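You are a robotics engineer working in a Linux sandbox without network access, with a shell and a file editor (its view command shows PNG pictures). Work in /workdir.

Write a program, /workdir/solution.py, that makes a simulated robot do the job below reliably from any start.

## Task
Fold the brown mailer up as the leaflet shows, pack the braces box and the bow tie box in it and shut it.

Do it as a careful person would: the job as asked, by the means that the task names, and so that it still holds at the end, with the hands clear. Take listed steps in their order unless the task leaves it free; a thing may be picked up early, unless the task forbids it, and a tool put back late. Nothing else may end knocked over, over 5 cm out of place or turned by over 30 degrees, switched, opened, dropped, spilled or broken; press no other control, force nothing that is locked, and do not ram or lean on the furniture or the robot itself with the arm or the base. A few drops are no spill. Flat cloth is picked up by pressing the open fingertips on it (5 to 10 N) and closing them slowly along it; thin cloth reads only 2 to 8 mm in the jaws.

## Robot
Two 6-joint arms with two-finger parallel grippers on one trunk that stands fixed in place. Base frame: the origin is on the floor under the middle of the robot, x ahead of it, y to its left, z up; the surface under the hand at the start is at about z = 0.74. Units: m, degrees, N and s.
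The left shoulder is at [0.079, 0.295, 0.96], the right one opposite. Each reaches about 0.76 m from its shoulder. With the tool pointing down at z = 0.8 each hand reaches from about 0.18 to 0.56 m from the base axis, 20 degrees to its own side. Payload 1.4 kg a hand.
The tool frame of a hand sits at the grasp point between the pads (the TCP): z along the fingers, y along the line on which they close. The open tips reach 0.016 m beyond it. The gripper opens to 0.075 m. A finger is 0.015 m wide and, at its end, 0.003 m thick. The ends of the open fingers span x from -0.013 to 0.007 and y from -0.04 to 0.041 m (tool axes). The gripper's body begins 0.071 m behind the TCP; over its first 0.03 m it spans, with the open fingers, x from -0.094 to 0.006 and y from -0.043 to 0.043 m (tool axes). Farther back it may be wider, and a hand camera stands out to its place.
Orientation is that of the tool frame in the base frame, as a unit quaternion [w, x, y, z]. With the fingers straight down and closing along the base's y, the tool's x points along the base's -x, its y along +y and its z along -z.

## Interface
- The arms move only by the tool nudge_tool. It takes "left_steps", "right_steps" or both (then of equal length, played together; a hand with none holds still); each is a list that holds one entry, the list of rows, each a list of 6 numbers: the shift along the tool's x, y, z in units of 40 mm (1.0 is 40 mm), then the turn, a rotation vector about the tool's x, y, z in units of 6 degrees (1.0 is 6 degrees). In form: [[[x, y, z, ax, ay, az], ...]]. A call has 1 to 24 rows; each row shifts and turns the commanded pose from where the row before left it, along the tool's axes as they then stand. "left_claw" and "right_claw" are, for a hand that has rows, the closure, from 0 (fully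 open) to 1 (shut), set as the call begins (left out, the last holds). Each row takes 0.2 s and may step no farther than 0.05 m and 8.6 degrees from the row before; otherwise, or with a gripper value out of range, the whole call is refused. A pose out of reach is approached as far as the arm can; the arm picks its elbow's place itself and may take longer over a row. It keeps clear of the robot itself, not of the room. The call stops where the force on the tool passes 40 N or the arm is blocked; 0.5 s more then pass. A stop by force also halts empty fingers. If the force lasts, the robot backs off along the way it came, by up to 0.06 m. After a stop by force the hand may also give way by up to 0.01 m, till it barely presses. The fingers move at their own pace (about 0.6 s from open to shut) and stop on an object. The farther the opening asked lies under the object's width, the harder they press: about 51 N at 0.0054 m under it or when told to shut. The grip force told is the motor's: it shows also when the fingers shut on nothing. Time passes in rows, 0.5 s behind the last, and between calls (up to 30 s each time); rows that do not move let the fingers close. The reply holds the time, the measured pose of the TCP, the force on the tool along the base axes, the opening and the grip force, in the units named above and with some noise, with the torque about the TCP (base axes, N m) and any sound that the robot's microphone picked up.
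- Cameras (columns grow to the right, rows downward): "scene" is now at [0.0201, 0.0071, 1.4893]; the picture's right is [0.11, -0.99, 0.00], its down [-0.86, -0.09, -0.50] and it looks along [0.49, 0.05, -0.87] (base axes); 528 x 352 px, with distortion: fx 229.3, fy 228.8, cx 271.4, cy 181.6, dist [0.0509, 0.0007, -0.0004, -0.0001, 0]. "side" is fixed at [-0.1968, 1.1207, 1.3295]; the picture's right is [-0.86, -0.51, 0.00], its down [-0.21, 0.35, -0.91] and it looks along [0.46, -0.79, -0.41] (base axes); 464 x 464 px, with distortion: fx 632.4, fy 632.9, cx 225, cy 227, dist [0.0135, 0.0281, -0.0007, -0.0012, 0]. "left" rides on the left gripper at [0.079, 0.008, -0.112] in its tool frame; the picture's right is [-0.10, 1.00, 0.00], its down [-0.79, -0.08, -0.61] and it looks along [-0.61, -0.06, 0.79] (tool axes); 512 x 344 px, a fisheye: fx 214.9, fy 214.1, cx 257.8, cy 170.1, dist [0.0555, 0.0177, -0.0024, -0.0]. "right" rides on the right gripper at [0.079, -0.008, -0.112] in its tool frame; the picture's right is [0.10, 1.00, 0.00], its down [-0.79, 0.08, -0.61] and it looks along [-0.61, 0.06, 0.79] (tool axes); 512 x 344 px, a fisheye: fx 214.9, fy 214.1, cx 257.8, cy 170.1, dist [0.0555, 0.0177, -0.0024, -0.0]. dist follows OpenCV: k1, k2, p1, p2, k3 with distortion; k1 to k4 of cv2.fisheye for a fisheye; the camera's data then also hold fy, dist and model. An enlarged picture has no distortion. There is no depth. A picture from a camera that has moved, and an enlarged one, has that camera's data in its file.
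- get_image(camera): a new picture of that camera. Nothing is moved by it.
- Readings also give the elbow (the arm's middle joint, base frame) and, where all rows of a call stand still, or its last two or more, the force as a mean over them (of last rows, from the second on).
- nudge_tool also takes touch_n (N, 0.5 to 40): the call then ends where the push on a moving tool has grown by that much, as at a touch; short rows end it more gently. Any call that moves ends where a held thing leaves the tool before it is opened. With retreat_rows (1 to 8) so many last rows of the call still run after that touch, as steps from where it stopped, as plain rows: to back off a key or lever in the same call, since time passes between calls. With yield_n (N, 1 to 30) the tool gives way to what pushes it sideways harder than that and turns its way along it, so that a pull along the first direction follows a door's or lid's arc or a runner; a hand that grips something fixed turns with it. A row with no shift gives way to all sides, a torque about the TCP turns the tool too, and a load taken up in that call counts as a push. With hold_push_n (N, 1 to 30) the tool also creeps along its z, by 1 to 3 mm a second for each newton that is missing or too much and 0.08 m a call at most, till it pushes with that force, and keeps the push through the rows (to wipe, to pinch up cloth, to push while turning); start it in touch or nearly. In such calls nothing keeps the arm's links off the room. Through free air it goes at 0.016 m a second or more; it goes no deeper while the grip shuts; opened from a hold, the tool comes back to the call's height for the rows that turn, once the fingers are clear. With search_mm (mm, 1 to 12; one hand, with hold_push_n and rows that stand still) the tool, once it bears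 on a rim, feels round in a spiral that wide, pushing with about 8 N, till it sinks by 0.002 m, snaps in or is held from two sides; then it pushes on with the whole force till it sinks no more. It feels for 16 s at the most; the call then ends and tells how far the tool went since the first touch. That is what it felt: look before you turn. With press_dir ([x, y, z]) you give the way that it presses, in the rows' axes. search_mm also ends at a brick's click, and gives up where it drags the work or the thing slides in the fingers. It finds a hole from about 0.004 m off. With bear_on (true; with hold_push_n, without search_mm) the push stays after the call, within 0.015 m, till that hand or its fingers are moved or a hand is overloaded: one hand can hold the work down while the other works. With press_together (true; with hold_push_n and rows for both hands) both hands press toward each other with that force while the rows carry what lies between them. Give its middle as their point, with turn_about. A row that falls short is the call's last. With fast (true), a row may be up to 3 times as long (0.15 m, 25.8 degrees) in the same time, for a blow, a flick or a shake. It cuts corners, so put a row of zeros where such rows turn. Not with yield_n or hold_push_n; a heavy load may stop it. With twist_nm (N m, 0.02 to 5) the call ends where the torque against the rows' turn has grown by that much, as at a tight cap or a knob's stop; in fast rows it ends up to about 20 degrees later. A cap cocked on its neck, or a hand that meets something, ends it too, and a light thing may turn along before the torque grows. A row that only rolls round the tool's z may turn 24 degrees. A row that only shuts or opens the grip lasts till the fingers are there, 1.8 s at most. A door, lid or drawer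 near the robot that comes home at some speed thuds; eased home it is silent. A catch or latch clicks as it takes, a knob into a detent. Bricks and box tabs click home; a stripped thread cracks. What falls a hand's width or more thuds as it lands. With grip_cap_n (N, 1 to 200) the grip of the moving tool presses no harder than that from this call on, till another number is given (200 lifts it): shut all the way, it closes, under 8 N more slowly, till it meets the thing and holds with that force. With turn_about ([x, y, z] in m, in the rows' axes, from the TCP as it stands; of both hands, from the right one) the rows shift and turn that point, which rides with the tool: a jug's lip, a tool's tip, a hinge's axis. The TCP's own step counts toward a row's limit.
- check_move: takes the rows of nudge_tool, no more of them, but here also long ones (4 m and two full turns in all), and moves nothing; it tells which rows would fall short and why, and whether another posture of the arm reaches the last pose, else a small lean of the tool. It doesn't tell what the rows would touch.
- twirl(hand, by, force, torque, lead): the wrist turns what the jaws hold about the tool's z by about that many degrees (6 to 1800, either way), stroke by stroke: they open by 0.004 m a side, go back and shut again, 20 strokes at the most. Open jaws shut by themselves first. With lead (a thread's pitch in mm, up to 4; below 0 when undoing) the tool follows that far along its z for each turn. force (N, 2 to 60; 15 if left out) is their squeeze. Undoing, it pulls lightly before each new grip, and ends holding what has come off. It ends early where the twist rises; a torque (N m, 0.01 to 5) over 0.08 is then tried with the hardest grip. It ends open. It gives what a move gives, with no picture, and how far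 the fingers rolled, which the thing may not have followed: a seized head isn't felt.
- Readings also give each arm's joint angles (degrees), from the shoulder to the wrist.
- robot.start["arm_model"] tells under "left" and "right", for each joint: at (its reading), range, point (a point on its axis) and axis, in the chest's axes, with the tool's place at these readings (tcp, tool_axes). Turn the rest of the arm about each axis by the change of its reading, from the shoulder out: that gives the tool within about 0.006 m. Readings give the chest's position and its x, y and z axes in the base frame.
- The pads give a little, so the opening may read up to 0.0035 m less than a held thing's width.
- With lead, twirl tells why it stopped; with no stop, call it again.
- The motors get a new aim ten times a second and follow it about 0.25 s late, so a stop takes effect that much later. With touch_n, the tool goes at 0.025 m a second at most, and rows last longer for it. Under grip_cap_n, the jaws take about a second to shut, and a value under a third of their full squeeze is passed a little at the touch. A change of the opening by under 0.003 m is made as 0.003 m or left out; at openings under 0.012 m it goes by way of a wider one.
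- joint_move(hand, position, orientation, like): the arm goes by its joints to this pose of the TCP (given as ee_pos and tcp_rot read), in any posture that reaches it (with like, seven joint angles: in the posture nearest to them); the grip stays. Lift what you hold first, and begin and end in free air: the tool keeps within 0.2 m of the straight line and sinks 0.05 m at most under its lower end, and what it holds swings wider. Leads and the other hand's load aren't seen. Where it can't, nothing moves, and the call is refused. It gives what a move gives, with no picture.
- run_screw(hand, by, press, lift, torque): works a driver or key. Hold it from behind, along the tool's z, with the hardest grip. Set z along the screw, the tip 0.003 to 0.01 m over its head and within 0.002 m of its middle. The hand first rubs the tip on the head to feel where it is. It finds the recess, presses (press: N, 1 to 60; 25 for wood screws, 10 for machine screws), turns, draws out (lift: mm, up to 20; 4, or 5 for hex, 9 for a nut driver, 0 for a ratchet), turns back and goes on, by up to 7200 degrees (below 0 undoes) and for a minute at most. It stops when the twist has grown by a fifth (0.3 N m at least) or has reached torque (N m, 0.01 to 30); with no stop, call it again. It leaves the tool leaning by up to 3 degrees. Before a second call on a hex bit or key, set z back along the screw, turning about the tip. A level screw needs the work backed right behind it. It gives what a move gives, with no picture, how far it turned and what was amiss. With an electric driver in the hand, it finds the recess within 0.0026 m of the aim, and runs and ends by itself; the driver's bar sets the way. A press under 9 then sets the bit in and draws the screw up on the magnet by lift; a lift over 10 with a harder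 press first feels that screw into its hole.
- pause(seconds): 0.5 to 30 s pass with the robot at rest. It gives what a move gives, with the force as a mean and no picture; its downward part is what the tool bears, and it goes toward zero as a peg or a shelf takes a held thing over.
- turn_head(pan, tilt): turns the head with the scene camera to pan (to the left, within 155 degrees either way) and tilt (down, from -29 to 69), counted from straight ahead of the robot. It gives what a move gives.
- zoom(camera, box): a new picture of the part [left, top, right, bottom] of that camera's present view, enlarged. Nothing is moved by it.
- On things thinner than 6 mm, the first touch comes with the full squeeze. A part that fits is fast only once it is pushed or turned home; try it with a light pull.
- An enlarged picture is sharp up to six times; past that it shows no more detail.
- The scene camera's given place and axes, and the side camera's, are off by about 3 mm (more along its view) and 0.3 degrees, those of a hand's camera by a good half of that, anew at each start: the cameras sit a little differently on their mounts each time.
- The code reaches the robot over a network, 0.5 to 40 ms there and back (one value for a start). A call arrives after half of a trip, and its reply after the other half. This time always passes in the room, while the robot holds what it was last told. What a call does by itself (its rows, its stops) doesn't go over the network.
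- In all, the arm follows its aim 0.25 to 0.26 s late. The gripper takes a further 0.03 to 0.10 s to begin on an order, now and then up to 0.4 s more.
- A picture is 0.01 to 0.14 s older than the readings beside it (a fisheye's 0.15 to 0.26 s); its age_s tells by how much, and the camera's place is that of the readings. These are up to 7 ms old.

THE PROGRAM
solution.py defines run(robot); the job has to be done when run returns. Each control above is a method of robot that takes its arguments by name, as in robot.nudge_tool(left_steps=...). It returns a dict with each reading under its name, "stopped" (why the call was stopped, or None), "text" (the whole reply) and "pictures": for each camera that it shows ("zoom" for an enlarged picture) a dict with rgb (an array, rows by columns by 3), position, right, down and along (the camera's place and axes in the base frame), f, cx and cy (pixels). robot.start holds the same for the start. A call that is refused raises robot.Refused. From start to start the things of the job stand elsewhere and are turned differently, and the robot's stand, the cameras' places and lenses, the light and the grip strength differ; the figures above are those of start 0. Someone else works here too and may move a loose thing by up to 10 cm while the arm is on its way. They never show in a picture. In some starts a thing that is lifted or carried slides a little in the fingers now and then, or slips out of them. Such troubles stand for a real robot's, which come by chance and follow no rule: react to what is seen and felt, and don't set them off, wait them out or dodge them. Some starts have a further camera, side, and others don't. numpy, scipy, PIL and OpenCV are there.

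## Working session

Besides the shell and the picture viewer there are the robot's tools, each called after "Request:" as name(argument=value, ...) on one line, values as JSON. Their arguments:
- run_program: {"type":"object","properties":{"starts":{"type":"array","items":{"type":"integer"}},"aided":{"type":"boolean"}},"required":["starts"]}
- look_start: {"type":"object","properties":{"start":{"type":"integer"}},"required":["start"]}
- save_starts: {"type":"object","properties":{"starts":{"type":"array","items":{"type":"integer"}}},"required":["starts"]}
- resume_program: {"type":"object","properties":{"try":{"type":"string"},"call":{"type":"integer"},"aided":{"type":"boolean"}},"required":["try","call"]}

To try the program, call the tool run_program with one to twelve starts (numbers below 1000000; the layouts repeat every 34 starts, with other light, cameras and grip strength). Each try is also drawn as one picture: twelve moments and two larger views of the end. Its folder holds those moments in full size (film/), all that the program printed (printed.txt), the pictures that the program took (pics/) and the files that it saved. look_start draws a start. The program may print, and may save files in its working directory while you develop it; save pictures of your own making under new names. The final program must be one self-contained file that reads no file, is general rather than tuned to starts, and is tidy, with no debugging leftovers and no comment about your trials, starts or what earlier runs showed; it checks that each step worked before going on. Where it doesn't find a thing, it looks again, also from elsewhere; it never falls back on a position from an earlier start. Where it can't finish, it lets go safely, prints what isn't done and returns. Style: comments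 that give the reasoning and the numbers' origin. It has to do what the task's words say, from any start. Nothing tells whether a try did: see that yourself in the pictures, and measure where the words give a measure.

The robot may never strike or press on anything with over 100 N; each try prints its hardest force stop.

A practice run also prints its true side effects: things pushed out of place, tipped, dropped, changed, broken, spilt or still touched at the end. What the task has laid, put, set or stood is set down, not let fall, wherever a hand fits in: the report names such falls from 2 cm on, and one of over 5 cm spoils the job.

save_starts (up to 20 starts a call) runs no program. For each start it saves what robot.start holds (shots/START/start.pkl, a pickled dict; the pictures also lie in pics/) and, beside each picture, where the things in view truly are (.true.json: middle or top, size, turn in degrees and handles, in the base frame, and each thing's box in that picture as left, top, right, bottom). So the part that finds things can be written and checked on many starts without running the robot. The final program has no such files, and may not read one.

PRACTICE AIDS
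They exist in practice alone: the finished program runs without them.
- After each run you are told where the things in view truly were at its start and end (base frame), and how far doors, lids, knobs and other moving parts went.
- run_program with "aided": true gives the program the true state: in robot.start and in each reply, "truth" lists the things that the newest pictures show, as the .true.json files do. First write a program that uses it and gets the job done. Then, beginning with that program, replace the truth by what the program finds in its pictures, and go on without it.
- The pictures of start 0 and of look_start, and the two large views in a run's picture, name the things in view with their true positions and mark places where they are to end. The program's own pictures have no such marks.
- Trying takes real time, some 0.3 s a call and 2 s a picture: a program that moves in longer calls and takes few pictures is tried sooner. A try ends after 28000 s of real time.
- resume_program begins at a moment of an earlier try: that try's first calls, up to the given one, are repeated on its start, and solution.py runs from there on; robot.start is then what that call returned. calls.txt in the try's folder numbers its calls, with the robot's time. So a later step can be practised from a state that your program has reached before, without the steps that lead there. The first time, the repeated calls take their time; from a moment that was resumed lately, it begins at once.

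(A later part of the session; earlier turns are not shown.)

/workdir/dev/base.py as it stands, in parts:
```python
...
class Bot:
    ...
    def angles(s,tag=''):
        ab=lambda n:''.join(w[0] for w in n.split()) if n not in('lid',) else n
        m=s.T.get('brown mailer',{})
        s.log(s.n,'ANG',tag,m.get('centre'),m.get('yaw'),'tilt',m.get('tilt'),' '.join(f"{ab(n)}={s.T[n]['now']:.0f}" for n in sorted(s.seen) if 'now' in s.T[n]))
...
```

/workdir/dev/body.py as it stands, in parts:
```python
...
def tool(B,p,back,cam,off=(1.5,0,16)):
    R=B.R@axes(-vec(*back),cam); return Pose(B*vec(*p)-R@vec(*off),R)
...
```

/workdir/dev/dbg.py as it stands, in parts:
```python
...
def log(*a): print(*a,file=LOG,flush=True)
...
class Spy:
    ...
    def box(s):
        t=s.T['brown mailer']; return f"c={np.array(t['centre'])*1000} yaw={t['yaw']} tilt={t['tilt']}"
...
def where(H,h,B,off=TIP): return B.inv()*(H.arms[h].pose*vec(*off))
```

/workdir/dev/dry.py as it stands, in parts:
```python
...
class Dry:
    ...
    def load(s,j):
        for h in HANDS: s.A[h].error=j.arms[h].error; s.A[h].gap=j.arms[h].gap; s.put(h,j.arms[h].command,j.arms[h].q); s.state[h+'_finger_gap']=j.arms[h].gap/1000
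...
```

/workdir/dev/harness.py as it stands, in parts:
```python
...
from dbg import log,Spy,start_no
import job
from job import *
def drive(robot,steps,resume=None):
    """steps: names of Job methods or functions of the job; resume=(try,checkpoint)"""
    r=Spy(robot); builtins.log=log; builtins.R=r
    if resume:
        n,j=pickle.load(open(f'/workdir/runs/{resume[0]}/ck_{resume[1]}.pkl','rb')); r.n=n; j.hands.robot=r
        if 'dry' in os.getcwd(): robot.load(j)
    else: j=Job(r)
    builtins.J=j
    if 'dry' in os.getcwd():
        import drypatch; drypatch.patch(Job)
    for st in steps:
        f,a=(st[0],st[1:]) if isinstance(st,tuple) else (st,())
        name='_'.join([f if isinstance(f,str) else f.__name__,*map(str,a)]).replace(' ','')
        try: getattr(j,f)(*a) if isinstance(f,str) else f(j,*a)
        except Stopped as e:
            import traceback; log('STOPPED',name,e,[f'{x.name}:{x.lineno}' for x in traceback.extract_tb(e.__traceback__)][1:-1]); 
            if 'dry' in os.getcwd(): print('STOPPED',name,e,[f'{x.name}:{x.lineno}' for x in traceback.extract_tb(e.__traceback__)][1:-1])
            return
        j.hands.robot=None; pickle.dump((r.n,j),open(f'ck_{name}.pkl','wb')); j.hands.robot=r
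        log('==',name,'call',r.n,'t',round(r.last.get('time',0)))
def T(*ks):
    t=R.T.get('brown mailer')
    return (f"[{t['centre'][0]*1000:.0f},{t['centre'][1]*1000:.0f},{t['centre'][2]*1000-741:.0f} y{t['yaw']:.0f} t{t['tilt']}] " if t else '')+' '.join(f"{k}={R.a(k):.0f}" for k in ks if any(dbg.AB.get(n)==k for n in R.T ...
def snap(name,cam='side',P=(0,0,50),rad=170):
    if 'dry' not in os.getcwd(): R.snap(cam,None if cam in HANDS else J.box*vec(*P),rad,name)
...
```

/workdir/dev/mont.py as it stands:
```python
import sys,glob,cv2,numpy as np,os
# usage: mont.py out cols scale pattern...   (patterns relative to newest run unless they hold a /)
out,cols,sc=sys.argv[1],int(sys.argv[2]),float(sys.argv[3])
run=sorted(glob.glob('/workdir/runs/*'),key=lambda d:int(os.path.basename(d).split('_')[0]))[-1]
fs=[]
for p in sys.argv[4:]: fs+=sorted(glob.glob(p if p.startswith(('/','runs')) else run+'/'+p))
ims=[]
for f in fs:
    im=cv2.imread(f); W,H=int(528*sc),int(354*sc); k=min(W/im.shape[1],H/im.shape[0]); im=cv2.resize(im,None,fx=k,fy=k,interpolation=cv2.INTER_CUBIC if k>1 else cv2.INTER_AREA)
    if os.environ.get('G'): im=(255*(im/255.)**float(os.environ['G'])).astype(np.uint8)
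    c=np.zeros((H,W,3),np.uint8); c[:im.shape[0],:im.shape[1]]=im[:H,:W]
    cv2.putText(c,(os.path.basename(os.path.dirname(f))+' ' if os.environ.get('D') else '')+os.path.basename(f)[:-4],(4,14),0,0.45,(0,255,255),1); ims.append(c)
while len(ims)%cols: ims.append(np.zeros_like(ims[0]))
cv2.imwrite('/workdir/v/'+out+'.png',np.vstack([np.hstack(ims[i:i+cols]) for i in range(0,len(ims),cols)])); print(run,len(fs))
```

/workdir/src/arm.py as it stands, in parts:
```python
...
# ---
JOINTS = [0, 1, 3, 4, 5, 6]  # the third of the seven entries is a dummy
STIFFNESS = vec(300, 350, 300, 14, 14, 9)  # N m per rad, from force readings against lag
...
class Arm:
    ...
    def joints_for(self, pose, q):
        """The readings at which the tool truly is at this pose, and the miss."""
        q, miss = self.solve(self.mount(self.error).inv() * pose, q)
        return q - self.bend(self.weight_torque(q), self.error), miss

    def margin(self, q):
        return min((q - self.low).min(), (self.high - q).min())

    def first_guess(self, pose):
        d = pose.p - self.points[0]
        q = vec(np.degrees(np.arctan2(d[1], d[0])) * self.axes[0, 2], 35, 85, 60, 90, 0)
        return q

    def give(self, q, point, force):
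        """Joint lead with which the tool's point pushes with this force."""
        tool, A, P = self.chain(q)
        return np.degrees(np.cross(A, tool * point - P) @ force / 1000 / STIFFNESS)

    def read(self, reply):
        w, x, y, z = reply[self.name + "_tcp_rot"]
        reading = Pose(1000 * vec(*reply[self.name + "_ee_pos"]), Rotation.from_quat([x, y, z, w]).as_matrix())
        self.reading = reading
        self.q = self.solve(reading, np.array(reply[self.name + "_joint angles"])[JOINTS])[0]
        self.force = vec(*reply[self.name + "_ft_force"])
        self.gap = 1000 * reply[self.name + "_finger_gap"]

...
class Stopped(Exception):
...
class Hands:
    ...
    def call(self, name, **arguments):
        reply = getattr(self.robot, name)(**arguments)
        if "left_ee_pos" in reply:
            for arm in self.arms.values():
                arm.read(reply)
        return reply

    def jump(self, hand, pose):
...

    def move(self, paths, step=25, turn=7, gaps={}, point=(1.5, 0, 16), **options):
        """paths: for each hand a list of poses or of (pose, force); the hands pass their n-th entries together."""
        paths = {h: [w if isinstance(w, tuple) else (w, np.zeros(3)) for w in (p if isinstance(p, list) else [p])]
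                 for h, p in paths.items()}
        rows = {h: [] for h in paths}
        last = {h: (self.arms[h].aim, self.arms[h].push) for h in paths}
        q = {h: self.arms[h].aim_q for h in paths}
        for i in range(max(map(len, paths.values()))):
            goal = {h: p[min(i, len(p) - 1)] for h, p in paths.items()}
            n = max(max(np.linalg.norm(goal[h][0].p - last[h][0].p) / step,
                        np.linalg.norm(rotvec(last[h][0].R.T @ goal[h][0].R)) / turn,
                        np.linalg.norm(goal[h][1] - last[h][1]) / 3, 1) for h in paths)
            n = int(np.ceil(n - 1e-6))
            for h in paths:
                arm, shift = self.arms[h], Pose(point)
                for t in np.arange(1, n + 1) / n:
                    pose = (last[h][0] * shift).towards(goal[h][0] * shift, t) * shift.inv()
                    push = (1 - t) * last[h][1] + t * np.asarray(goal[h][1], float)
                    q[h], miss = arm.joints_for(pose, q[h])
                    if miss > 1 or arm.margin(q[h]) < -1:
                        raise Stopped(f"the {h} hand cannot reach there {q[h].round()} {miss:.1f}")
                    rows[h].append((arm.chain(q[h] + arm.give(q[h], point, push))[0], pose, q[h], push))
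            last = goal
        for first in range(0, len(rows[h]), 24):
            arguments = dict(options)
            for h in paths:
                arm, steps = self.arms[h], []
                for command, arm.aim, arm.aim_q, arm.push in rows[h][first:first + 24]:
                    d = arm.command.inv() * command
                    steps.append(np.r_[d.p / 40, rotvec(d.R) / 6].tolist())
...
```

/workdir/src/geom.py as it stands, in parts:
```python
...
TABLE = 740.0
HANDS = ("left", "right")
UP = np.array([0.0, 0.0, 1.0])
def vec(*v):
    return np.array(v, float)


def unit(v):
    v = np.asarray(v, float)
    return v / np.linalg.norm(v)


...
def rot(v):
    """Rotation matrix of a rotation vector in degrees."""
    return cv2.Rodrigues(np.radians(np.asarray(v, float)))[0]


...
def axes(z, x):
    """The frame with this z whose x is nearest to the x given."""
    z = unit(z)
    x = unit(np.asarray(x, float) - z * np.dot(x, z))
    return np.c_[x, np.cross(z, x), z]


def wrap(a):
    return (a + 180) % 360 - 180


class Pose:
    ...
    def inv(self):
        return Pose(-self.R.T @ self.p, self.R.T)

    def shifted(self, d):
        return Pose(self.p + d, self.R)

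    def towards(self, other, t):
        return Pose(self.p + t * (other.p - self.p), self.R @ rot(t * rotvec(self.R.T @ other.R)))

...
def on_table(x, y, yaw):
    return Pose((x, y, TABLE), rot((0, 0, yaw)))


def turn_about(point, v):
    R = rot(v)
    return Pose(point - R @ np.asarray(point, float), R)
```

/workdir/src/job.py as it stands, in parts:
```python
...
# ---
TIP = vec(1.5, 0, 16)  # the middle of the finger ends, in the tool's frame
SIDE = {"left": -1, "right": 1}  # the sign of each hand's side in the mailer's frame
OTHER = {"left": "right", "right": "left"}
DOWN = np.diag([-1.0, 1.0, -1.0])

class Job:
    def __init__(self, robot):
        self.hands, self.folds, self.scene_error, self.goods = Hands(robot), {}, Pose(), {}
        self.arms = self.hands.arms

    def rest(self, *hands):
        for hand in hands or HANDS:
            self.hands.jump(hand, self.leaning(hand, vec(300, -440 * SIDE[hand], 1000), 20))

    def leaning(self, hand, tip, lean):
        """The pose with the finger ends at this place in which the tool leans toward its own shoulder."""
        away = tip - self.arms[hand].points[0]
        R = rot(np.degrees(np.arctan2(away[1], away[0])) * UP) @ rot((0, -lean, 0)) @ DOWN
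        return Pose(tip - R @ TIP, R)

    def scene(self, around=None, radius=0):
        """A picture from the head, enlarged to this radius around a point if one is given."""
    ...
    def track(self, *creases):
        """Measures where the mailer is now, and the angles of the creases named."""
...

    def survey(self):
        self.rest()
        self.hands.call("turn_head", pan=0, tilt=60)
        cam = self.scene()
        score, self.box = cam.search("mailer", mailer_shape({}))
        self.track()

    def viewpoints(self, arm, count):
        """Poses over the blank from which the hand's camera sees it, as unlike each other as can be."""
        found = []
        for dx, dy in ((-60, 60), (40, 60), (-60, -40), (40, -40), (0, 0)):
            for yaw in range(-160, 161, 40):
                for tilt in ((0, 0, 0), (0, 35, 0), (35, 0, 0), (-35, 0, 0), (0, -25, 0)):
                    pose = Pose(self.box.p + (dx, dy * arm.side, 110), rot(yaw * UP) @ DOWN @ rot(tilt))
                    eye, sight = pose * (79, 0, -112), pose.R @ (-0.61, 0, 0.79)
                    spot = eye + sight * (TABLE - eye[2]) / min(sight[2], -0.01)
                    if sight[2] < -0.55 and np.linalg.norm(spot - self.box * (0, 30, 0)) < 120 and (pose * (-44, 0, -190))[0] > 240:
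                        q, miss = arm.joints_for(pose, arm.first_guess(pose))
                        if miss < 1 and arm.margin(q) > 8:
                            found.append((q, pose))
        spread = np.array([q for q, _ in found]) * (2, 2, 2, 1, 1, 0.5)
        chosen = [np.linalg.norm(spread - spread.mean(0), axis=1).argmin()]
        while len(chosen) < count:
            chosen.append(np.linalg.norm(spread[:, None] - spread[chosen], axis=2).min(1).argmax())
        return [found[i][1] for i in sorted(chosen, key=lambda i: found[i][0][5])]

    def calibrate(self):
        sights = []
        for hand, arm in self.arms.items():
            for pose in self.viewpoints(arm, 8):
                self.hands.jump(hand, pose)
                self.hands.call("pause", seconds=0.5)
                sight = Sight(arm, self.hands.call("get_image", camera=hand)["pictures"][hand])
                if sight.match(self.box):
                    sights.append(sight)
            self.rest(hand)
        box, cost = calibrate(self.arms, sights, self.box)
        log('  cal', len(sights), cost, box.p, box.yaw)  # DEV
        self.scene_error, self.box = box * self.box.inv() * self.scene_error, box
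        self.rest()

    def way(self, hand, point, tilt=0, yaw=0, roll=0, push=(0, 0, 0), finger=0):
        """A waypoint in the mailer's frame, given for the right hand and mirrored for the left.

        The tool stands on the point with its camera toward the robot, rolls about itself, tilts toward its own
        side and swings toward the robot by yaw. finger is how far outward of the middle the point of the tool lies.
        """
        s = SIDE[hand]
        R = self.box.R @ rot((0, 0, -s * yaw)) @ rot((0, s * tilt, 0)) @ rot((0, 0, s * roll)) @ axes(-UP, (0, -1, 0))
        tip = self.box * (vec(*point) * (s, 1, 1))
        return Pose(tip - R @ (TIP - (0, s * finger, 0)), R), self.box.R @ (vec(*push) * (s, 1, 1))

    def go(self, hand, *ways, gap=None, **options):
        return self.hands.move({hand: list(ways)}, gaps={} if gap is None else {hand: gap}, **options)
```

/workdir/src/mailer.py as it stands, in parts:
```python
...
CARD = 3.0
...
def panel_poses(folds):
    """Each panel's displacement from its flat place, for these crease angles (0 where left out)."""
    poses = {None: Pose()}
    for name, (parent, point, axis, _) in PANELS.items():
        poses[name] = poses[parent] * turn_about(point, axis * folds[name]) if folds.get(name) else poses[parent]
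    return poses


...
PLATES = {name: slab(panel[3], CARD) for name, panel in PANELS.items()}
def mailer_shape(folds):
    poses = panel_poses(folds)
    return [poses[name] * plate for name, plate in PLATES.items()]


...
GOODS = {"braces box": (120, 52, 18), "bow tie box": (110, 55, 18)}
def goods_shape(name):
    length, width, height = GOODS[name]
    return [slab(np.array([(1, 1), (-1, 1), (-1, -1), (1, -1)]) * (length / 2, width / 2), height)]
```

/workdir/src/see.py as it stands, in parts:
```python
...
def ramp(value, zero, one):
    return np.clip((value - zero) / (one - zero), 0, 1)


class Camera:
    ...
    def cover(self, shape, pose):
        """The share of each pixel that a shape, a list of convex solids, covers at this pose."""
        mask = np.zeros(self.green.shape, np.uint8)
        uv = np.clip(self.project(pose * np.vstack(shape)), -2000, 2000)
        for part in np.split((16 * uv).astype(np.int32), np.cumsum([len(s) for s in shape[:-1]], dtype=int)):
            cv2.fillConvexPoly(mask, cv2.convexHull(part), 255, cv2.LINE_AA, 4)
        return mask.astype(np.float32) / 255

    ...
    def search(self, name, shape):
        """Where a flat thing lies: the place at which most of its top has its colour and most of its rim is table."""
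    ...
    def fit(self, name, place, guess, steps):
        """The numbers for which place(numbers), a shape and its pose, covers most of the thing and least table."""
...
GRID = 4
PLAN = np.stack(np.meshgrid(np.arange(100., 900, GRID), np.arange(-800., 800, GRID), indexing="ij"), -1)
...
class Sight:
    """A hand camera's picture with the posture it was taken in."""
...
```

```bash
cd /workdir; python3 - <<'EOF'
s=open('src/arm.py').read()
s=s.replace('''    def first_guess(self, pose):
        d = pose.p - self.points[0]
        q = vec(np.degrees(np.arctan2(d[1], d[0])) * self.axes[0, 2], 35, 85, 60, 90, 0)
        return q
''','''    def first_guess(self, pose):
        d = pose.p - self.points[0]
        return vec(np.degrees(np.arctan2(d[1], d[0])) * self.axes[0, 2], 35, 85, 60, 90, 0)

    def ease(self, pose):
        """How far, in degrees or mm, the arm stays from its limits and from the robot's shoulder plate."""
        q, miss = self.joints_for(pose, self.first_guess(pose))
        # The camera and the wrist, with their radii; the plate ends at x = 160 and lies between z = 834 and 900.
        x, _, z = (pose * [(84, 0, -118), (-44, 0, -165), (-44, 0, -240)]).T
        plate = np.hypot(np.maximum(x - 160, 0), np.maximum(abs(z - 867) - 33, 0)) - (25, 50, 50)
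        # Below 32 degrees of bend the elbow is too near straight to follow a path.
        return min(self.margin(q), q[2] - 32, plate.min()) - 100 * (miss > 1)
''')
s=s.replace('''    def move(self, paths, step=25, turn=7, gaps={}, point=(1.5, 0, 16), **options):''','''    def move(self, paths, step=25, turn=7, gaps={}, **options):''').replace("Pose(point)\n","Pose(TIP)\n").replace("arm.give(q[h], point, push)","arm.give(q[h], push)").replace("def give(self, q, point, force):","def give(self, q, force):").replace("tool * point - P","tool * TIP - P").replace("with which the tool's point pushes","with which the finger ends push")
s=s.replace("JOINTS = [","TIP = vec(1.5, 0, 16)  # the middle of the finger ends, in the tool's frame\nJOINTS = [")
open('src/arm.py','w').write(s)
s=open('src/job.py').read()
s=s.replace("TIP = vec(1.5, 0, 16)  # the middle of the finger ends, in the tool's frame\n","")
a=s.index("    def survey(self):"); b=s.index("    def viewpoints(")
s=s[:a]+'''    def survey(self):
        """Finds the blank, the goods and the free part of the table."""
        self.rest()
        self.hands.call("turn_head", pan=0, tilt=60)
        self.find_blank()
        for name in GOODS:
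            self.find_goods(name)
        cam = self.wide
        things = [cam.cover(mailer_shape({}), self.box)] + [cam.cover(goods_shape(n), p) for n, p in self.goods.items()]
        free = cam.plan(np.maximum(cam.table, cv2.dilate(sum(things), np.ones((7, 7)))), TABLE) > 0.5
        self.free = cv2.morphologyEx(free.astype(np.uint8), cv2.MORPH_OPEN, np.ones((5, 5)))
        x, y = PLAN.transpose(2, 0, 1)
        self.near = np.percentile(np.where(self.free, x, 1000).min(0)[abs(y[0]) < 400], 70)
        self.far = np.percentile(np.where(self.free, x, 0).max(0)[abs(y[0]) < 260], 10)
        log('  near', self.near, 'far', self.far)  # DEV

    def find_blank(self):
        score, self.box = self.scene().search("mailer", mailer_shape({}))
        self.track()

    def find_goods(self, name, cam=None):
        cam, shape = cam or self.scene(), goods_shape(name)
        score, pose = cam.search(name, shape)
        self.goods[name] = on_table(*cam.fit(name, lambda x: (shape, on_table(*x)), [*pose.p[:2], pose.yaw], (6, 6, 4)))
        log('  goods', name, round(score, 2), self.goods[name].p, round(self.goods[name].yaw))  # DEV
        return score > 0.25

'''+s[b:]
s+='''
    def hand_view(self, hand):
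        self.hands.call("pause", seconds=0.5)
        return Sight(self.arms[hand], self.hands.call("get_image", camera=hand)["pictures"][hand])

    # ---- Sliding things about

    def slide(self, strokes):
        """Presses the finger ends on the first of their points and draws them through the others.

        Card grips the fingers no better than it grips the table (both about 0.45), so it follows them only by
        some 70 percent, and pressing harder than 7 N merely jams the leaning tool.
        """
        def way(hand, point, lift=0, push=(0, 0, 0)):
            return self.leaning(hand, point + lift * UP, 25), vec(*push)

        for hand, points in strokes.items():
            self.hands.jump(hand, way(hand, points[0], 110)[0])
        self.hands.move({h: way(h, p[0], 12) for h, p in strokes.items()}, gaps=dict.fromkeys(strokes, 0))
        self.hands.move({h: [way(h, p[0]), way(h, p[0], 0, -6 * UP)]
                         + [way(h, b, 0, 6 * (0.45 * unit(b - a + 1e-6) - UP)) for a, b in zip(p, p[1:])]
                         for h, p in strokes.items()}, step=10)
        self.hands.move({h: [self.arms[h].pose.shifted(z * UP) for z in (15, 110)] for h in strokes}, step=40)
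        self.rest(*strokes)

    def can_slide(self, hand, points):
        """Which of these paths (paths by points by 3) a hand can follow with its tool leaning by 25 degrees."""
        away = (points - self.arms[hand].points[0])[..., :2]
        reach = np.linalg.norm(away, axis=-1)
        camera_x = points[..., 0] - 150 * away[..., 0] / reach
        return ((reach > 240) & (reach < 535) & (camera_x > 185) & (points[..., 0] > self.near + 15)).all(-1)

    def blank_strokes(self, goal):
        """The two fingers' paths that bring the blank farthest toward the goal."""
        spots = np.array([(s * x, y, CARD) for x, y in FINGER_SPOTS for s in (1, -1)])
        here, there = self.box * BALANCE, goal * BALANCE
        best = 0, None
        for share in (1.35, 1, 0.7, 0.5, 0.35, 0.2):
            paths = np.stack([here.towards(there, t) * BALANCE.inv() * spots for t in np.linspace(0, share, 7)], 1)
            left, right = paths[self.can_slide("left", paths)], paths[self.can_slide("right", paths)]
            apart = left[:, None] - right
            span = np.linalg.norm(apart[:, :, 0], axis=-1)
            score = share * np.minimum(span, 330) * (apart[..., 1].min(-1) > 150)
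            if score.size and score.max() > best[0]:
                i, j = np.unravel_index(score.argmax(), score.shape)
                best = score.max(), {"left": left[i], "right": right[j]}
        if best[1]:
            return best[1]
        paths = np.stack([here.shifted(t * (there.p - here.p)) * BALANCE.inv() * spots for t in np.linspace(0, 1, 4)], 1)
        for hand in HANDS:
            for path in sorted(paths[self.can_slide(hand, paths)], key=lambda p: np.linalg.norm(p[0] - here.p)):
                return {hand: path}
        raise Stopped("the blank lies out of reach")

    def work_place(self):
        """Lid away from the robot, as near as the hands allow and with the tuck flap short of the leaflet."""
        return on_table(np.clip(self.far - 300, 350, 375), 0, -90)

    def place_blank(self):
        goal = self.work_place()
        for _ in range(16):
            off = goal.inv() * self.box
            if np.hypot(*off.p[:2]) < 12 and abs(off.yaw) < 4:
                return
            self.slide(self.blank_strokes(goal))
            self.find_blank()
        raise Stopped("the blank could not be slid to the working place")

    # ---- Carrying the goods

    def plan_carry(self, name, targets):
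        """The easiest (hand, grasp in the box's frame, target) for the first target that has a fair one."""
        pose = self.goods[name]
        grasps = []
        for hand, arm in self.arms.items():
            for flip in (0, 180):
                for lean in (15, 0, 28, -15, 38, -28):
                    R = rot(flip * UP) @ rot((0, -lean, 0)) @ DOWN
                    grasp = Pose(5 * UP - R @ TIP, R)
                    ease = min(arm.ease((pose * grasp).shifted(z * UP)) for z in (0, 80))
                    if ease > 3:
                        grasps.append((ease, lean, hand, grasp))
        for target, lift in targets:
            rated = [(min(ease, 15, *[self.arms[hand].ease((end * grasp).shifted(z * UP)) for z in (0, lift)])
                      - abs(lean - 15) / 20, hand, grasp, end)
                     for ease, lean, hand, grasp in grasps for end in (target, target * Pose(R=rot(180 * UP)))]
            best = max(rated, key=lambda r: r[0], default=[0])
            if best[0] > 1:
                return best[1:]

    def pick(self, name, targets):
        for _ in range(5):
            plan = self.plan_carry(name, targets)
            hand, grasp, target = plan
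            before = self.goods[name]
            self.hands.jump(hand, (before * grasp).shifted(80 * UP))
            self.go(hand, self.arms[hand].aim, gap=75)
            seen = self.find_goods(name, self.hand_view(hand).cam)
            off = before.inv() * self.goods[name]
            if abs(wrap(off.yaw)) > 90:
                off = off * Pose(R=rot(180 * UP))
            if seen and np.linalg.norm(off.p) < 15 and abs(off.yaw) < 10:
                pose = before * off * grasp
                self.go(hand, pose.shifted(25 * UP))
                self.go(hand, pose, step=6, touch_n=10)
                self.go(hand, self.arms[hand].aim, gap=0, grip_cap_n=20)
                log('  gap', self.arms[hand].gap)  # DEV
                if self.holds(hand, name):
                    return plan
                self.go(hand, self.arms[hand].aim, gap=75)
                self.go(hand, pose.shifted(80 * UP))
            self.rest(hand)
            self.find_goods(name)
        raise Stopped(f"the {name} could not be picked up")

    def holds(self, hand, name):
        return abs(self.arms[hand].gap - GOODS[name][1] + 1.5) < 5

    def parking_spots(self, name):
        """Places for a box beside the work, clear of the blank's way there and of the other box, nearest first."""
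        goal = self.work_place()
        taken = (self.free == 0).astype(np.uint8)
        taken[(abs(PLAN[..., 1]) < 310) & (PLAN[..., 0] < goal.p[0] + 300)] = 1
        solids = [(self.box * BALANCE).towards(goal * BALANCE, t) * BALANCE.inv() * plate
                  for t in np.linspace(0, 1, 12) for plate in PLATES.values()]
        for solid in solids + [p * goods_shape(n)[0] for n, p in self.goods.items() if n != name]:
            cv2.fillConvexPoly(taken, cv2.convexHull(plan_cells(solid)), 1)
        room = GRID * cv2.distanceTransform(1 - taken, cv2.DIST_L2, 5)

        def clearance(pose):
            cells = plan_cells(pose * goods_shape(name)[0])
            return room[cells[:, 1].clip(0, len(room) - 1), cells[:, 0].clip(0, room.shape[1] - 1)].min()

        here = self.goods[name]
        if clearance(here) > 20:
            return []
        spots = [on_table(x, y, 0) for x in range(310, 500, 30) for y in range(-560, 561, 15)]
        spots.sort(key=lambda p: np.linalg.norm(p.p - here.p) + 20 * max(0, 35 - clearance(p)))
        return spots[:12]

    def park(self, name):
        spots = self.parking_spots(name)
        if spots:
            hand, grasp, target = self.pick(name, [(spot, 80) for spot in spots])
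            self.go(hand, self.arms[hand].aim.shifted(14 * UP), (target * grasp).shifted(14 * UP), step=20)
            self.go(hand, (target * grasp, -2 * UP), step=5)
            self.go(hand, self.arms[hand].aim, gap=75)
            self.go(hand, (target * grasp).shifted(80 * UP))
            self.rest(hand)
            self.find_goods(name)
'''
s=s.replace('''

class Job:''','''BALANCE = Pose((0, 45, 0))  # the point of the flat blank about which it needs least room to turn
# Where a finger may press on the blank's right half, at least 25 mm inside its outline.
FINGER_SPOTS = [(0, -80), (60, -85), (110, -80), (50, 0), (100, 0), (140, 0), (185, 0), (50, 85), (110, 80), (0, 150),
                (50, 150), (100, 175), (40, 200), (40, 245)]


def plan_cells(points):
    return np.round((points[:, :2] - PLAN[0, 0]) / GRID).astype(np.int32)[:, ::-1].copy()


class Job:''')
s=s.replace('''                self.hands.call("pause", seconds=0.5)
                sight = Sight(arm, self.hands.call("get_image", camera=hand)["pictures"][hand])
''','''                sight = self.hand_view(hand)
''')
s=s.replace('''        self.scene_error, self.box = box * self.box.inv() * self.scene_error, box
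''','''        shift, self.box = box * self.box.inv(), box
        self.scene_error, self.goods = shift * self.scene_error, {n: shift * p for n, p in self.goods.items()}
''')
open('src/job.py','w').write(s)
EOF
cat > /tmp/p1.py <<'EOF'
import sys,pickle,json,builtins; sys.path.insert(0,'/workdir/dev')
from body import *
from job import *
np.set_printoptions(precision=0,suppress=True,linewidth=200)
builtins.log=lambda *a:None; builtins.T=lambda *a:''
class Rb:
    def __init__(s,n): s.start=pickle.load(open(f'/workdir/shots/{n}/start.pkl','rb'))
    def __getattr__(s,k): return lambda **k:s.start
Job.track=lambda s:None
for n in range(34):
    j=Job(Rb(n)); j.survey(); Tr={t['name']:t for t in json.load(open(f'/workdir/shots/{n}/pics/000_scene.true.json'))['things']}
    for k in GOODS:
        if k in Tr: j.goods[k]=on_table(Tr[k]['centre'][0]*1000,Tr[k]['centre'][1]*1000,Tr[k]['yaw'])
    o=f'{n} near {j.near:.0f} far {j.far:.0f} {j.box.p[:2]} {j.box.yaw:.0f}'
    j.near=min(j.near,310); j.far=max(j.far,650)
    j.free[(abs(PLAN[...,1])<540)&(PLAN[...,0]>j.near)&(PLAN[...,0]<j.far)]=1
    for k in GOODS:
        sp=j.parking_spots(k); pl=j.plan_carry(k,[(p,80) for p in sp] or [(on_table(410,0,-90),90)])
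        o+=f' | {j.goods[k].p[:2]} '+('NOGRASP' if not pl else str(pl[2].p[:2]) if sp else 'stay')
    g=j.work_place(); s=''
    for i in range(12):
        off=g.inv()*j.box
        if np.hypot(*off.p[:2])<12 and abs(off.yaw)<4: break
        st=j.blank_strokes(g); s+=str(len(st))
        A=np.array([p[0] for p in st.values()]); Bq=np.array([p[-1] for p in st.values()])
        a=wrap(np.degrees(np.angle(complex(*(Bq[0]-Bq[-1])[:2]))-np.angle(complex(*(A[0]-A[-1])[:2]))))*.65
        j.box=(turn_about(A.mean(0),a*UP)*j.box).shifted(.7*(Bq-A).mean(0))
    print(o,s)
EOF
python3 /tmp/p1.py
```

```text
0 near 248 far 432 [468. 100.] -150 | [ 426. -341.] [ 430. -380.] | [434. 474.] stay 22
1 near 304 far 744 [512. -84.] 60 | [ 561. -458.] stay | [417. 412.] stay 2222
2 near 292 far 812 [ 444. -136.] -84 | [ 497. -549.] stay | [565. 263.] [490. 370.] 2
3 near 196 far 459 [408.   4.] -144 | [ 326. -359.] [ 340. -380.] | [437. 364.] [430. 370.] 22
4 near 196 far 419 [360.  24.] 42 | [ 407. -316.] [ 400. -380.] | [456. 374.] stay 2222
5 near 244 far 647 [460. -52.] -24 | [ 505. -284.] [ 490. -380.] | [333. 187.] [340. 370.] 22
6 near 248 far 580 [432. -68.] 0 | [ 558. -385.] stay | [379. 285.] [370. 370.] 22
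7 near 196 far 724 [464. 136.] -12 | [ 438. -329.] [ 430. -380.] | [294. 397.] stay 222
8 near 244 far 459 [460.  68.] -108 | [ 400. -363.] [ 400. -380.] | [381. 378.] [370. 385.] 2
9 near 192 far 419 [348.  32.] 36 | [ 332. -346.] [ 340. -380.] | [368. 365.] [370. 370.] 2222
10 near 292 far 772 [464.  12.] -60 | [ 470. -401.] stay | [655. 305.] NOGRASP 2
11 near 292 far 590 [472.  80.] -156 | [ 446. -346.] [ 460. -380.] | [563. 375.] [490. 370.] 22
12 near 192 far 512 [400.  40.] -156 | [ 371. -371.] stay | [373. 372.] [370. 370.] 22
13 near 248 far 499 [412.  32.] -54 | [ 394. -361.] [ 400. -380.] | [447. 335.] [460. 370.] 22
14 near 292 far 728 [468. -48.] -78 | [ 462. -351.] [ 460. -380.] | [512. 343.] [490. 370.] 2
15 near 248 far 708 [ 520. -136.] 30 | [ 564. -394.] stay | [505. 376.] [490. 370.] 222
16 near 200 far 580 [400.  28.] -42 | [ 380. -296.] [ 370. -380.] | [487. 408.] stay 22
17 near 244 far 630 [448.  68.] -150 | [ 453. -288.] [ 460. -380.] | [425. 322.] [430. 370.] 22
18 near 252 far 688 [396. -24.] -72 | [ 448. -342.] [ 460. -380.] | [579. 230.] NOGRASP 2
19 near 196 far 640 [356. 100.] 36 | [ 460. -170.] [ 460. -380.] | [495. 344.] [490. 385.] 2222
20 near 292 far 568 [428.  88.] -66 | [ 435. -225.] [ 430. -380.] | [479. 365.] [490. 370.] 2
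21 near 296 far 488 [440. -80.] -84 | [ 559. -339.] [ 490. -380.] | [437. 261.] [430. 370.] 2
22 near 204 far 664 [416. -64.] 36 | [ 365. -403.] stay | [398. 392.] stay 222
23 near 196 far 475 [316.  28.] -60 | [ 439. -297.] [ 430. -380.] | [420. 385.] [430. 385.] 2
24 near 196 far 459 [360.  20.] -66 | [ 310. -264.] [ 310. -380.] | [415. 281.] [400. 370.] 2
25 near 256 far 655 [424. -36.] -60 | [ 482. -405.] stay | [352. 284.] [370. 370.] 2
26 near 252 far 498 [424.  92.] -144 | [ 403. -347.] [ 400. -380.] | [384. 373.] [370. 370.] 22
27 near 200 far 604 [448. -96.] -144 | [ 353. -501.] stay | [364. 126.] [370. 370.] 22
28 near 248 far 736 [ 468. -124.] -36 | [ 458. -461.] stay | [357. 131.] [370. 370.] 22
29 near 296 far 704 [ 492. -200.] 36 | [ 405. -464.] stay | [497. 140.] [490. 370.] 222
30 near 252 far 549 [424.  64.] -120 | [ 486. -277.] [ 490. -380.] | [347. 428.] stay 2
31 near 244 far 772 [484.  -4.] 48 | [ 537. -365.] [ 490. -380.] | [558. 281.] [490. 370.] 222
32 near 248 far 748 [472.  24.] -132 | [ 518. -405.] stay | [622. 286.] NOGRASP 22
33 near 248 far 456 [352. -64.] -96 | [ 349. -449.] stay | [418. 261.] [430. 370.] 2
```

```bash
cd /workdir; python3 - <<'EOF'
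s=open('src/job.py').read()
a=s.index("    def way(self"); b=s.index("    def go(self")
s=s[:a]+'''    def way(self, hand, point, tilt=0, lean=0, yaw=0, roll=0, push=(0, 0, 0), finger=0):
        """A waypoint in the mailer's frame, given for the right hand and mirrored for the left.

        The tool stands on the point with its camera toward the robot. It then rolls about itself, leans toward the
        robot, tilts toward its own side and swings round toward the robot by yaw. finger is how far outward of the
        middle of the jaws the spot lies that is put on the point.
        """
        s = SIDE[hand]
        R = self.box.R @ rot(-s * yaw * UP) @ rot((0, s * tilt, 0)) @ rot((lean, 0, 0)) @ axes(-UP, (s * sin(roll), -cos(roll), 0))
        tip = self.box * (vec(*point) * (s, 1, 1))
        return Pose(tip - R @ (TIP - (0, s * finger, 0)), R), self.box.R @ (vec(*push) * (s, 1, 1))

    def approach(self, hand, way, gap=0, back=50, up=60):
        """Brings a hand from its rest to a waypoint, from behind and above."""
        self.hands.jump(hand, (way[0] * Pose((0, 0, -back))).shifted(up * UP))
        self.go(hand, way[0] * Pose((0, 0, -10)), way, gap=gap)

    def withdraw(self, hand, back=50, up=60, **options):
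        pose = self.arms[hand].aim
        self.go(hand, pose, pose * Pose((0, 0, -back)), (pose * Pose((0, 0, -back))).shifted(up * UP), **options)
        self.rest(hand)

'''+s[b:]
s=s.replace('''            plan = self.plan_carry(name, targets)
            hand, grasp, target = plan
''','''            plan = self.plan_carry(name, targets)
            if not plan:
                self.draw_nearer(name)
                continue
            hand, grasp, target = plan
''').replace('''    def holds(self''','''    def draw_nearer(self, name):
        top = self.goods[name] * (0, 0, GOODS[name][2])
        hand = "left" if top[1] > 0 else "right"
        way = vec(420, -370 * SIDE[hand], top[2]) - top
        self.slide({hand: [top, top + unit(way) * min(110, np.linalg.norm(way))]})
        self.find_goods(name)

    def holds(self''').replace("return self.leaning(hand, point + lift * UP, 25), vec(*push)","""reach = np.linalg.norm((point - self.arms[hand].points[0])[:2])
            return self.leaning(hand, point + lift * UP, np.interp(reach, (510, 620), (25, 45))), vec(*push)""")
open('src/job.py','w').write(s)
open('src/fold.py','w').write('''from job import *
# ---
def on_panel(panel, point, folds):
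    """Where a point of the flat blank's right half lies at these crease angles."""
    return panel_poses(folds)[panel] * point


class Folder(Job):
    def hold(self, hand, point=(35, 0), force=15, **stance):
        """Presses the floor on the table with shut fingers."""
        stance = stance or dict(tilt=25, roll=90)
        self.approach(hand, self.way(hand, (*point, 12), **stance), back=70, up=40)
        self.go(hand, self.way(hand, (*point, CARD), **stance), self.way(hand, (*point, CARD), push=-force * UP, **stance), step=5)

    def wait(self, seconds):
        self.hands.call("pause", seconds=seconds)

    def get_under_side(self, hand):
        """Ends with the edge of a side flap between the jaws, 35 mm up."""
        def edge(out, z, tilt=2, push=(0, 0), gap=0):
            return self.way(hand, (217 + out, 0, z), tilt, lean=15 * min(1, tilt / 30), push=(-push[0], 0, -push[1]), finger=gap / 2 + 2)

        self.approach(hand, edge(6, 20))
        self.go(hand, edge(4, 5), edge(1, 1.5), edge(0, 0, 2, (2, 2)), edge(0, 0, 2, (4, 4)), edge(0, 0, 2, (4, 4)), step=3)
        self.go(hand, edge(0, 0, 2, (4, 0)), edge(-1, 20, -4, (4, 0)), step=3)
        log('  lifted', T('ro', 'rt', 'ri', 'lo', 'lt', 'li'))  # DEV
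        self.go(hand, edge(0, 3, 2, (3, 0)), edge(6, 2), edge(10, 10), step=3)
        self.go(hand, edge(16, 20, 55, gap=14), gap=14)
        self.go(hand, edge(12, 3, 55, gap=14), *[edge(8, 0, 55, (0, 2), 14)] * 2)
        self.go(hand, edge(-16, 0, 55, (0, 2), 14), step=2)
        self.go(hand, edge(-28, 31, 55, gap=14), step=5)
        log('  under', T('ro', 'rt', 'ri', 'lo', 'lt', 'li'))  # DEV

    def hoist(self, twist, shift, reach_under):
        """The right hand lifts the blank by its side flap while the left gets a finger under it."""
        self.hold("left")
        self.get_under_side("right")
        grip = self.way("right", (189, 0, 36), 55, 15)[0]
        self.go("right", grip, gap=0, grip_cap_n=200)
        self.withdraw("left")
        pivot = self.box * (0, -np.sign(twist) * 57, 0)
        move = Pose(self.box.R @ (0, shift, 0))
        self.go("right", (move * turn_about(pivot, self.box.R @ (twist, 0, 0)) * grip).shifted(8 * UP), step=8, turn=2)
        self.box = move * self.box
        snap('s_hoist%d' % shift)  # DEV
        log('  hoisted', T('F', 'B', 'lid', 'ro', 'rt', 'ri', 'lo'))  # DEV
        reach_under()
        self.go("right", move * grip, step=8, turn=2)
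        self.go("right", move * grip, gap=14)
        self.go("right", self.way("right", (200, 0, 8), 55, 15, finger=9), self.way("right", (232, 0, 8), 55, 15, finger=9), step=8)
        self.withdraw("right")
        self.hold("right")
        snap('s_under%d' % shift)  # DEV
        log('  lowered', T('F', 'B', 'lid', 'lw', 'lfe', 'ro', 'rt', 'ri', 'lo'))  # DEV

    def raise_back(self):
        def under(angle, x):
            return self.way("left", on_panel("lid", (x, 158, -2), {"back": angle, "lid": angle / 10}), 55, yaw=25 - angle / 4, finger=2)

        def reach_under():
            self.approach("left", self.way("left", (160, 135, 5), 55, yaw=25, finger=2))
            self.go("left", self.way("left", (105, 158, 4), 55, yaw=25, finger=2), step=10)

        self.hoist(12, 0, reach_under)
        self.go("left", under(8, 100), under(20, 85), *[under(a, 75) for a in range(30, 81, 10)], step=8)
        self.wait(2)
        snap('s_back1')  # DEV
        log('  raised', T('B', 'lid', 'lw', 'lbe'))  # DEV
        self.go("left", under(60, 75), under(35, 90), under(30, 160), step=15)
        self.withdraw("left")
        self.withdraw("right")
        self.folds["back"] = 35
        self.track("back")

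    def bend_back(self):
        def behind(angle, x=62):
            return self.way("left", on_panel("lid", (x, 215, -6), {"back": angle, "lid": 14 * ramp(angle - start, 0, 20)}), 55, yaw=20 - angle / 7)

        start = self.folds["back"]
        self.hold("right", (75, -32), 12, tilt=56, yaw=30)
        self.approach("left", behind(start - 10, 160))
        self.go("left", *[behind(a) for a in np.linspace(start - 10, 136, 12)], step=12)
        self.wait(8)
        snap('s_back2')  # DEV
        log('  bent', T('B', 'lid', 'lw', 'rw', 'rbe'))  # DEV
        self.go("left", *[behind(a) for a in (120, 100, 80, 65)], behind(65, 150), step=20)
        self.withdraw("left")
        self.withdraw("right")
        self.folds["back"] = 80
        self.track("back")

    def fold_front(self):
        def under(angle):
            return self.way("left", on_panel("front", (62, -100, -3), {"front": angle}), 55, yaw=35, finger=1)

        def reach_under():
            self.approach("left", self.way("left", (105, -130, 5), 55, yaw=35, finger=2))
            self.go("left", self.way("left", (62, -100, 4), 55, yaw=35, finger=2), step=10)

        self.hoist(-14, 420 - self.box.p[0], reach_under)
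        self.go("left", *[under(a) for a in np.linspace(15, 137, 12)], step=6)
        self.wait(8)
        snap('s_front')  # DEV
        log('  bent', T('F', 'lfe', 'rfe'))  # DEV
        self.go("left", *[under(a) for a in (120, 100, 80, 70)], step=15)
        self.withdraw("left")
        self.withdraw("right")
        self.folds["front"] = 80
        self.track("front", "back")
''')
s=open('dev/harness.py').read().replace("import job\nfrom job import *","from fold import *").replace("j=Job(r)","j=Folder(r)"); open('dev/harness.py','w').write(s)
open('dev/drypatch.py','w').write('''
import os
from fold import *
def patch(Job):
    Job.track=lambda s,*a,**k:None
    def cal(s): s.box=on_table(float(os.environ.get('X',355)),0,-90)
    for k in ('survey','calibrate','place_blank'): setattr(Job,k,cal)
    Job.park=lambda s,n:None
''')
EOF
cat > solution.py <<'EOF'
import sys; sys.path.insert(0,'/workdir/dev')
from harness import *
def run(robot): drive(robot,['survey','calibrate',('park','braces box'),('park','bow tie box'),'place_blank','raise_back','bend_back','fold_front'])
EOF
python3 dev/dry.py 33; X=385 python3 dev/dry.py 33
```

```text
run:3/bend_back:80/hold:12/approach:132/go:140 {'rplat': 0}
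run:3/bend_back:80/hold:13/go:140 {'rtable': -16}
run:3/bend_back:81/approach:132/go:140 {'rtable': -16}
run:3/bend_back:82/go:140 {'rtable': -16}
run:3/bend_back:86/go:140 {'rtable': -16}
run:3/bend_back:87/withdraw:136/go:140 {'rtable': -16}
run:3/bend_back:88/withdraw:136/go:140 {'rplat': 0}
run:3/fold_front:100/hoist:47/reach_under:97/approach:132/go:140 {'lplat': 0, 'ljoint': 3}
run:3/fold_front:100/hoist:47/reach_under:98/go:140 {'lplat': 0}
run:3/fold_front:100/hoist:48/go:140 {'lplat': 10}
run:3/fold_front:100/hoist:49/go:140 {'lplat': 10}
run:3/fold_front:100/hoist:50/go:140 {'lplat': 10}
run:3/fold_front:100/hoist:51/withdraw:136/go:140 {'lplat': 10}
run:3/fold_front:100/hoist:52/hold:12/approach:132/go:140 {'lplat': 10}
run:3/fold_front:100/hoist:52/hold:13/go:140 {'lplat': 10}
run:3/fold_front:101/go:140 {'lplat': 8}
run:3/fold_front:106/withdraw:136/go:140 {'lplat': 3}
dry ok
run:3/bend_back:80/hold:13/go:140 {'rtable': -17}
run:3/bend_back:81/approach:132/go:140 {'rtable': -17}
run:3/bend_back:82/go:140 {'rtable': -17}
run:3/bend_back:86/go:140 {'rtable': -17}
run:3/bend_back:87/withdraw:136/go:140 {'rtable': -17}
run:3/fold_front:100/hoist:47/reach_under:97/approach:132/go:140 {'lplat': 0, 'ljoint': 3}
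run:3/fold_front:100/hoist:47/reach_under:98/go:140 {'lplat': 0}
run:3/fold_front:100/hoist:48/go:140 {'lplat': 10}
run:3/fold_front:100/hoist:49/go:140 {'lplat': 10}
run:3/fold_front:100/hoist:50/go:140 {'lplat': 10}
run:3/fold_front:100/hoist:51/withdraw:136/go:140 {'lplat': 10}
run:3/fold_front:100/hoist:52/hold:12/approach:132/go:140 {'lplat': 10}
run:3/fold_front:100/hoist:52/hold:13/go:140 {'lplat': 10}
run:3/fold_front:101/go:140 {'lplat': 8}
run:3/fold_front:106/withdraw:136/go:140 {'lplat': 3}
dry ok
```

```bash
cd /workdir; sed -i 's/yaw=35/yaw=22/g; s/(105, -130, 5)/(150, -128, 5)/; s/(62, -100, 4)/(70, -100, 4)/; s/(62, -100, -3)/(70, -100, -3)/' src/fold.py
python3 - <<'EOF'
s=open('/workdir/src/job.py').read()
s=s.replace("(way[0] * Pose((0, 0, -back))).shifted(up * UP)","(way[0] * Pose((0, 0, -back))).shifted((up / 2, 0, up))").replace("(pose * Pose((0, 0, -back))).shifted(up * UP)","(pose * Pose((0, 0, -back))).shifted((up / 2, 0, up))")
open('/workdir/src/job.py','w').write(s)
EOF
python3 dev/dry.py 33 | grep -v table
```

```text
run:3/bend_back:80/hold:12/approach:132/go:140 {'rplat': 2}
run:3/bend_back:88/withdraw:136/go:140 {'rplat': 0}
run:3/fold_front:100/hoist:47/reach_under:97/approach:132/go:140 {'lplat': 0}
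run:3/fold_front:100/hoist:47/reach_under:98/go:140 {'lplat': 0}
dry ok
```

```bash
cd /workdir; sed -i 's/(150, -128, 5)/(150, -108, 5)/; s/tilt=56, yaw=30/tilt=56, yaw=24/' src/fold.py; python3 dev/dry.py 33 | grep -v table
```

```text
run:3/bend_back:80/hold:12/approach:132/go:140 {'rplat': 14}
run:3/bend_back:88/withdraw:136/go:140 {'rplat': 11}
run:3/fold_front:100/hoist:47/reach_under:97/approach:132/go:140 {'lplat': 11}
dry ok
```

Request:
run_program(starts=[33], aided=true)

```text
start 33: the program ran to its end; ended at 247 s after 173 calls; force stops 2, the hardest at 40 N; side effects: none; picture: runs/042_start33/film.png
truly, at the start (base frame, m): brown mailer middle [0.35, -0.066, 0.741], turned -94.0 degrees; braces box middle [0.349, -0.449, 0.749], turned 81.0 degrees; brown mailer inside top [0.354, -0.066, 0.743], turned -94.0 degrees; bow tie box middle [0.418, 0.261, 0.749], turned -157.0 degrees; brown mailer right inner wall middle [0.336, -0.256, 0.741], turned to 0.0 degrees (shut 90.0, open 0.0); brown mailer left wall top middle [0.362, 0.092, 0.741], turned to 0.0 degrees (shut 90.0, open 0.0); brown mailer left outer wall middle [0.359, 0.058, 0.741], turned to -0.0 degrees (shut 90.0, open 0.0); brown mailer left front ear middle [0.273, 0.055, 0.741], turned to -0.0 degrees (shut 90.0, open 0.0); brown mailer right wall top middle [0.338, -0.223, 0.741], turned to 0.0 degrees (shut 90.0, open 0.0); brown mailer left inner wall middle [0.364, 0.125, 0.741], turned to 0.0 degrees (shut 90.0, open 0.0); brown mailer right outer wall middle [0.341, -0.189, 0.741], turned to -0.0 degrees (shut 90.0, open 0.0); brown mailer right back ear middle [0.427, -0.187, 0.741], turned to 0.0 degrees (shut 90.0, open 0.0); brown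 mailer left back ear middle [0.444, 0.042, 0.741], turned to 0.0 degrees (shut 90.0, open 0.0); brown mailer right front ear middle [0.256, -0.174, 0.741], turned to -0.0 degrees (shut 90.0, open 0.0); brown mailer front wall middle [0.263, -0.059, 0.741], turned to -0.0 degrees (shut 90.0, open 0.0); brown mailer back wall middle [0.437, -0.072, 0.741], turned to -0.0 degrees (shut 90.0, open 0.0)
truly, at the end (base frame, m): brown mailer middle [0.377, 0.019, 0.741], turned -88.0 degrees; braces box middle [0.349, -0.449, 0.749], turned 81.0 degrees; brown mailer inside top [0.381, 0.019, 0.743], turned -88.0 degrees; bow tie box middle [0.419, 0.371, 0.749], turned -179.0 degrees; brown mailer left inner wall middle [0.372, 0.21, 0.742], turned to 0.0 degrees (shut 90.0, open 0.0); brown mailer left wall top middle [0.373, 0.177, 0.742], turned to -0.1 degrees (shut 90.0, open 0.0); brown mailer right inner wall middle [0.382, -0.172, 0.742], turned to -0.0 degrees (shut 90.0, open 0.0); brown mailer left front ear middle [0.289, 0.132, 0.742], turned to 0.1 degrees (shut 90.0, open 0.0); brown mailer left outer wall middle [0.374, 0.143, 0.742], turned to 0.1 degrees (shut 90.0, open 0.0); brown mailer right wall top middle [0.381, -0.139, 0.742], turned to -0.1 degrees (shut 90.0, open 0.0); brown mailer right front ear middle [0.295, -0.098, 0.742], turned to 0.0 degrees (shut 90.0, open 0.0); brown mailer right outer wall middle [0.381, -0.105, 0.742], turned to 0.1 degrees (shut 90.0, open 0.0); brown mailer left back ear middle [0.46, 0.136, 0.742], turned to 0.0 degrees (shut 90.0, open 0.0)
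truly, parts that move: brown mailer right inner wall turns from 90 (shut) to 0 (open) degrees: 0 at the start, 0 to 0.4 on the way, -0 at the end; brown mailer left wall top turns from 90 (shut) to 0 (open) degrees: 0 at the start, -0.1 to 0 on the way, -0.1 at the end; brown mailer left outer wall turns from 90 (shut) to 0 (open) degrees: -0 at the start, -0 to 0.2 on the way, 0.1 at the end; brown mailer left front ear turns from 90 (shut) to 0 (open) degrees: -0 at the start, -0 to 0.1 on the way, 0.1 at the end; brown mailer right wall top turns from 90 (shut) to 0 (open) degrees: 0 at the start, -0.1 to 0.4 on the way, -0.1 at the end; brown mailer left inner wall turns from 90 (shut) to 0 (open) degrees: 0 at the start, 0 to 0.1 on the way, 0 at the end; brown mailer right outer wall turns from 90 (shut) to 0 (open) degrees: -0 at the start, -0 to 0.1 on the way, 0.1 at the end; brown mailer right back ear turns from 90 (shut) to 0 (open) degrees: 0 at the start, 0 to 0.1 on the way, 0.1 at the end
```

```bash
cd /workdir; dev/L; G=0.7 python3 dev/mont.py m 3 1 's_*.png'
```

```text
  track [349.5 -67.4 -94.3] [350,-66,0 y-94 t0] 
  goods braces box 0.95 [ 352.7 -448.1  740. ] 81
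  goods bow tie box 0.59 [424.8 259.  740. ] 25
  near 248.0 far 756.0
== survey call 7 t 3
  cal 16 35.4261817863891 [354.7 -68.2 740. ] -94.65778225915555
== calibrate call 59 t 50
== park_bracesbox call 59 t 50
  goods bow tie box 0.61 [425.6 260.4 740. ] 22
  gap 53.900000000000006
  goods bow tie box 0.61 [432.8 367.5 740. ] 4
== park_bowtiebox call 72 t 65
  track [382.2  -4.2 -89.5] [375,-1,1 y-89 t0] 
== place_blank call 81 t 77
  lifted [375,-1,0 y-89 t0] ro=0 rt=-0 ri=0 lo=0 lt=-0 li=0
  under [376,10,0 y-89 t0] ro=0 rt=-0 ri=0 lo=0 lt=-0 li=0
  hoisted [376,9,0 y-89 t0] F=0 B=0 lid=-0 ro=0 rt=-0 ri=0 lo=0
  lowered [376,9,0 y-89 t0] F=0 B=0 lid=-0 lw=0 lfe=0 ro=0 rt=-0 ri=0 lo=0
  raised [376,9,0 y-89 t0] B=0 lid=-0 lw=0 lbe=0
  track [383.6   5.7 -89.3  -0.7] [376,9,0 y-89 t0] 
== raise_back call 120 t 144
   >> 125 stopped in row 5 (left hand): the force on the tool passed its limit at 40 N (the readings are from after the stop); the commanded pose is now the measured one ['stopped in row 5 (left hand): the force on the t
   >> 126 stopped in row 4 (left hand): the force on the tool passed its limit at 40 N (the readings are from after the stop); the commanded pose is now the measured one ['stopped in row 4 (left hand): the force on the t
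  bent [376,9,0 y-89 t0] B=0 lid=-0 lw=0 rw=0 rbe=0
  track [384.    5.7 -89.4  81.6] [376,9,0 y-89 t0] 
== bend_back call 135 t 175
  lifted [376,9,0 y-89 t0] ro=0 rt=-0 ri=0 lo=0 lt=-0 li=0
  under [377,20,0 y-89 t0] ro=0 rt=-0 ri=-0 lo=0 lt=-0 li=0
  hoisted [377,19,0 y-88 t0] F=0 B=0 lid=0 ro=0 rt=-0 ri=-0 lo=0
  lowered [377,19,0 y-88 t0] F=0 B=0 lid=0 lw=0 lfe=0 ro=0 rt=-0 ri=-0 lo=0
  bent [377,19,0 y-88 t0] F=0 lfe=0 rfe=0
  track [382.2  15.4 -89.  103.8  80.9] [377,19,0 y-88 t0] 
== fold_front call 173 t 247
/workdir/runs/042_start33 7
```

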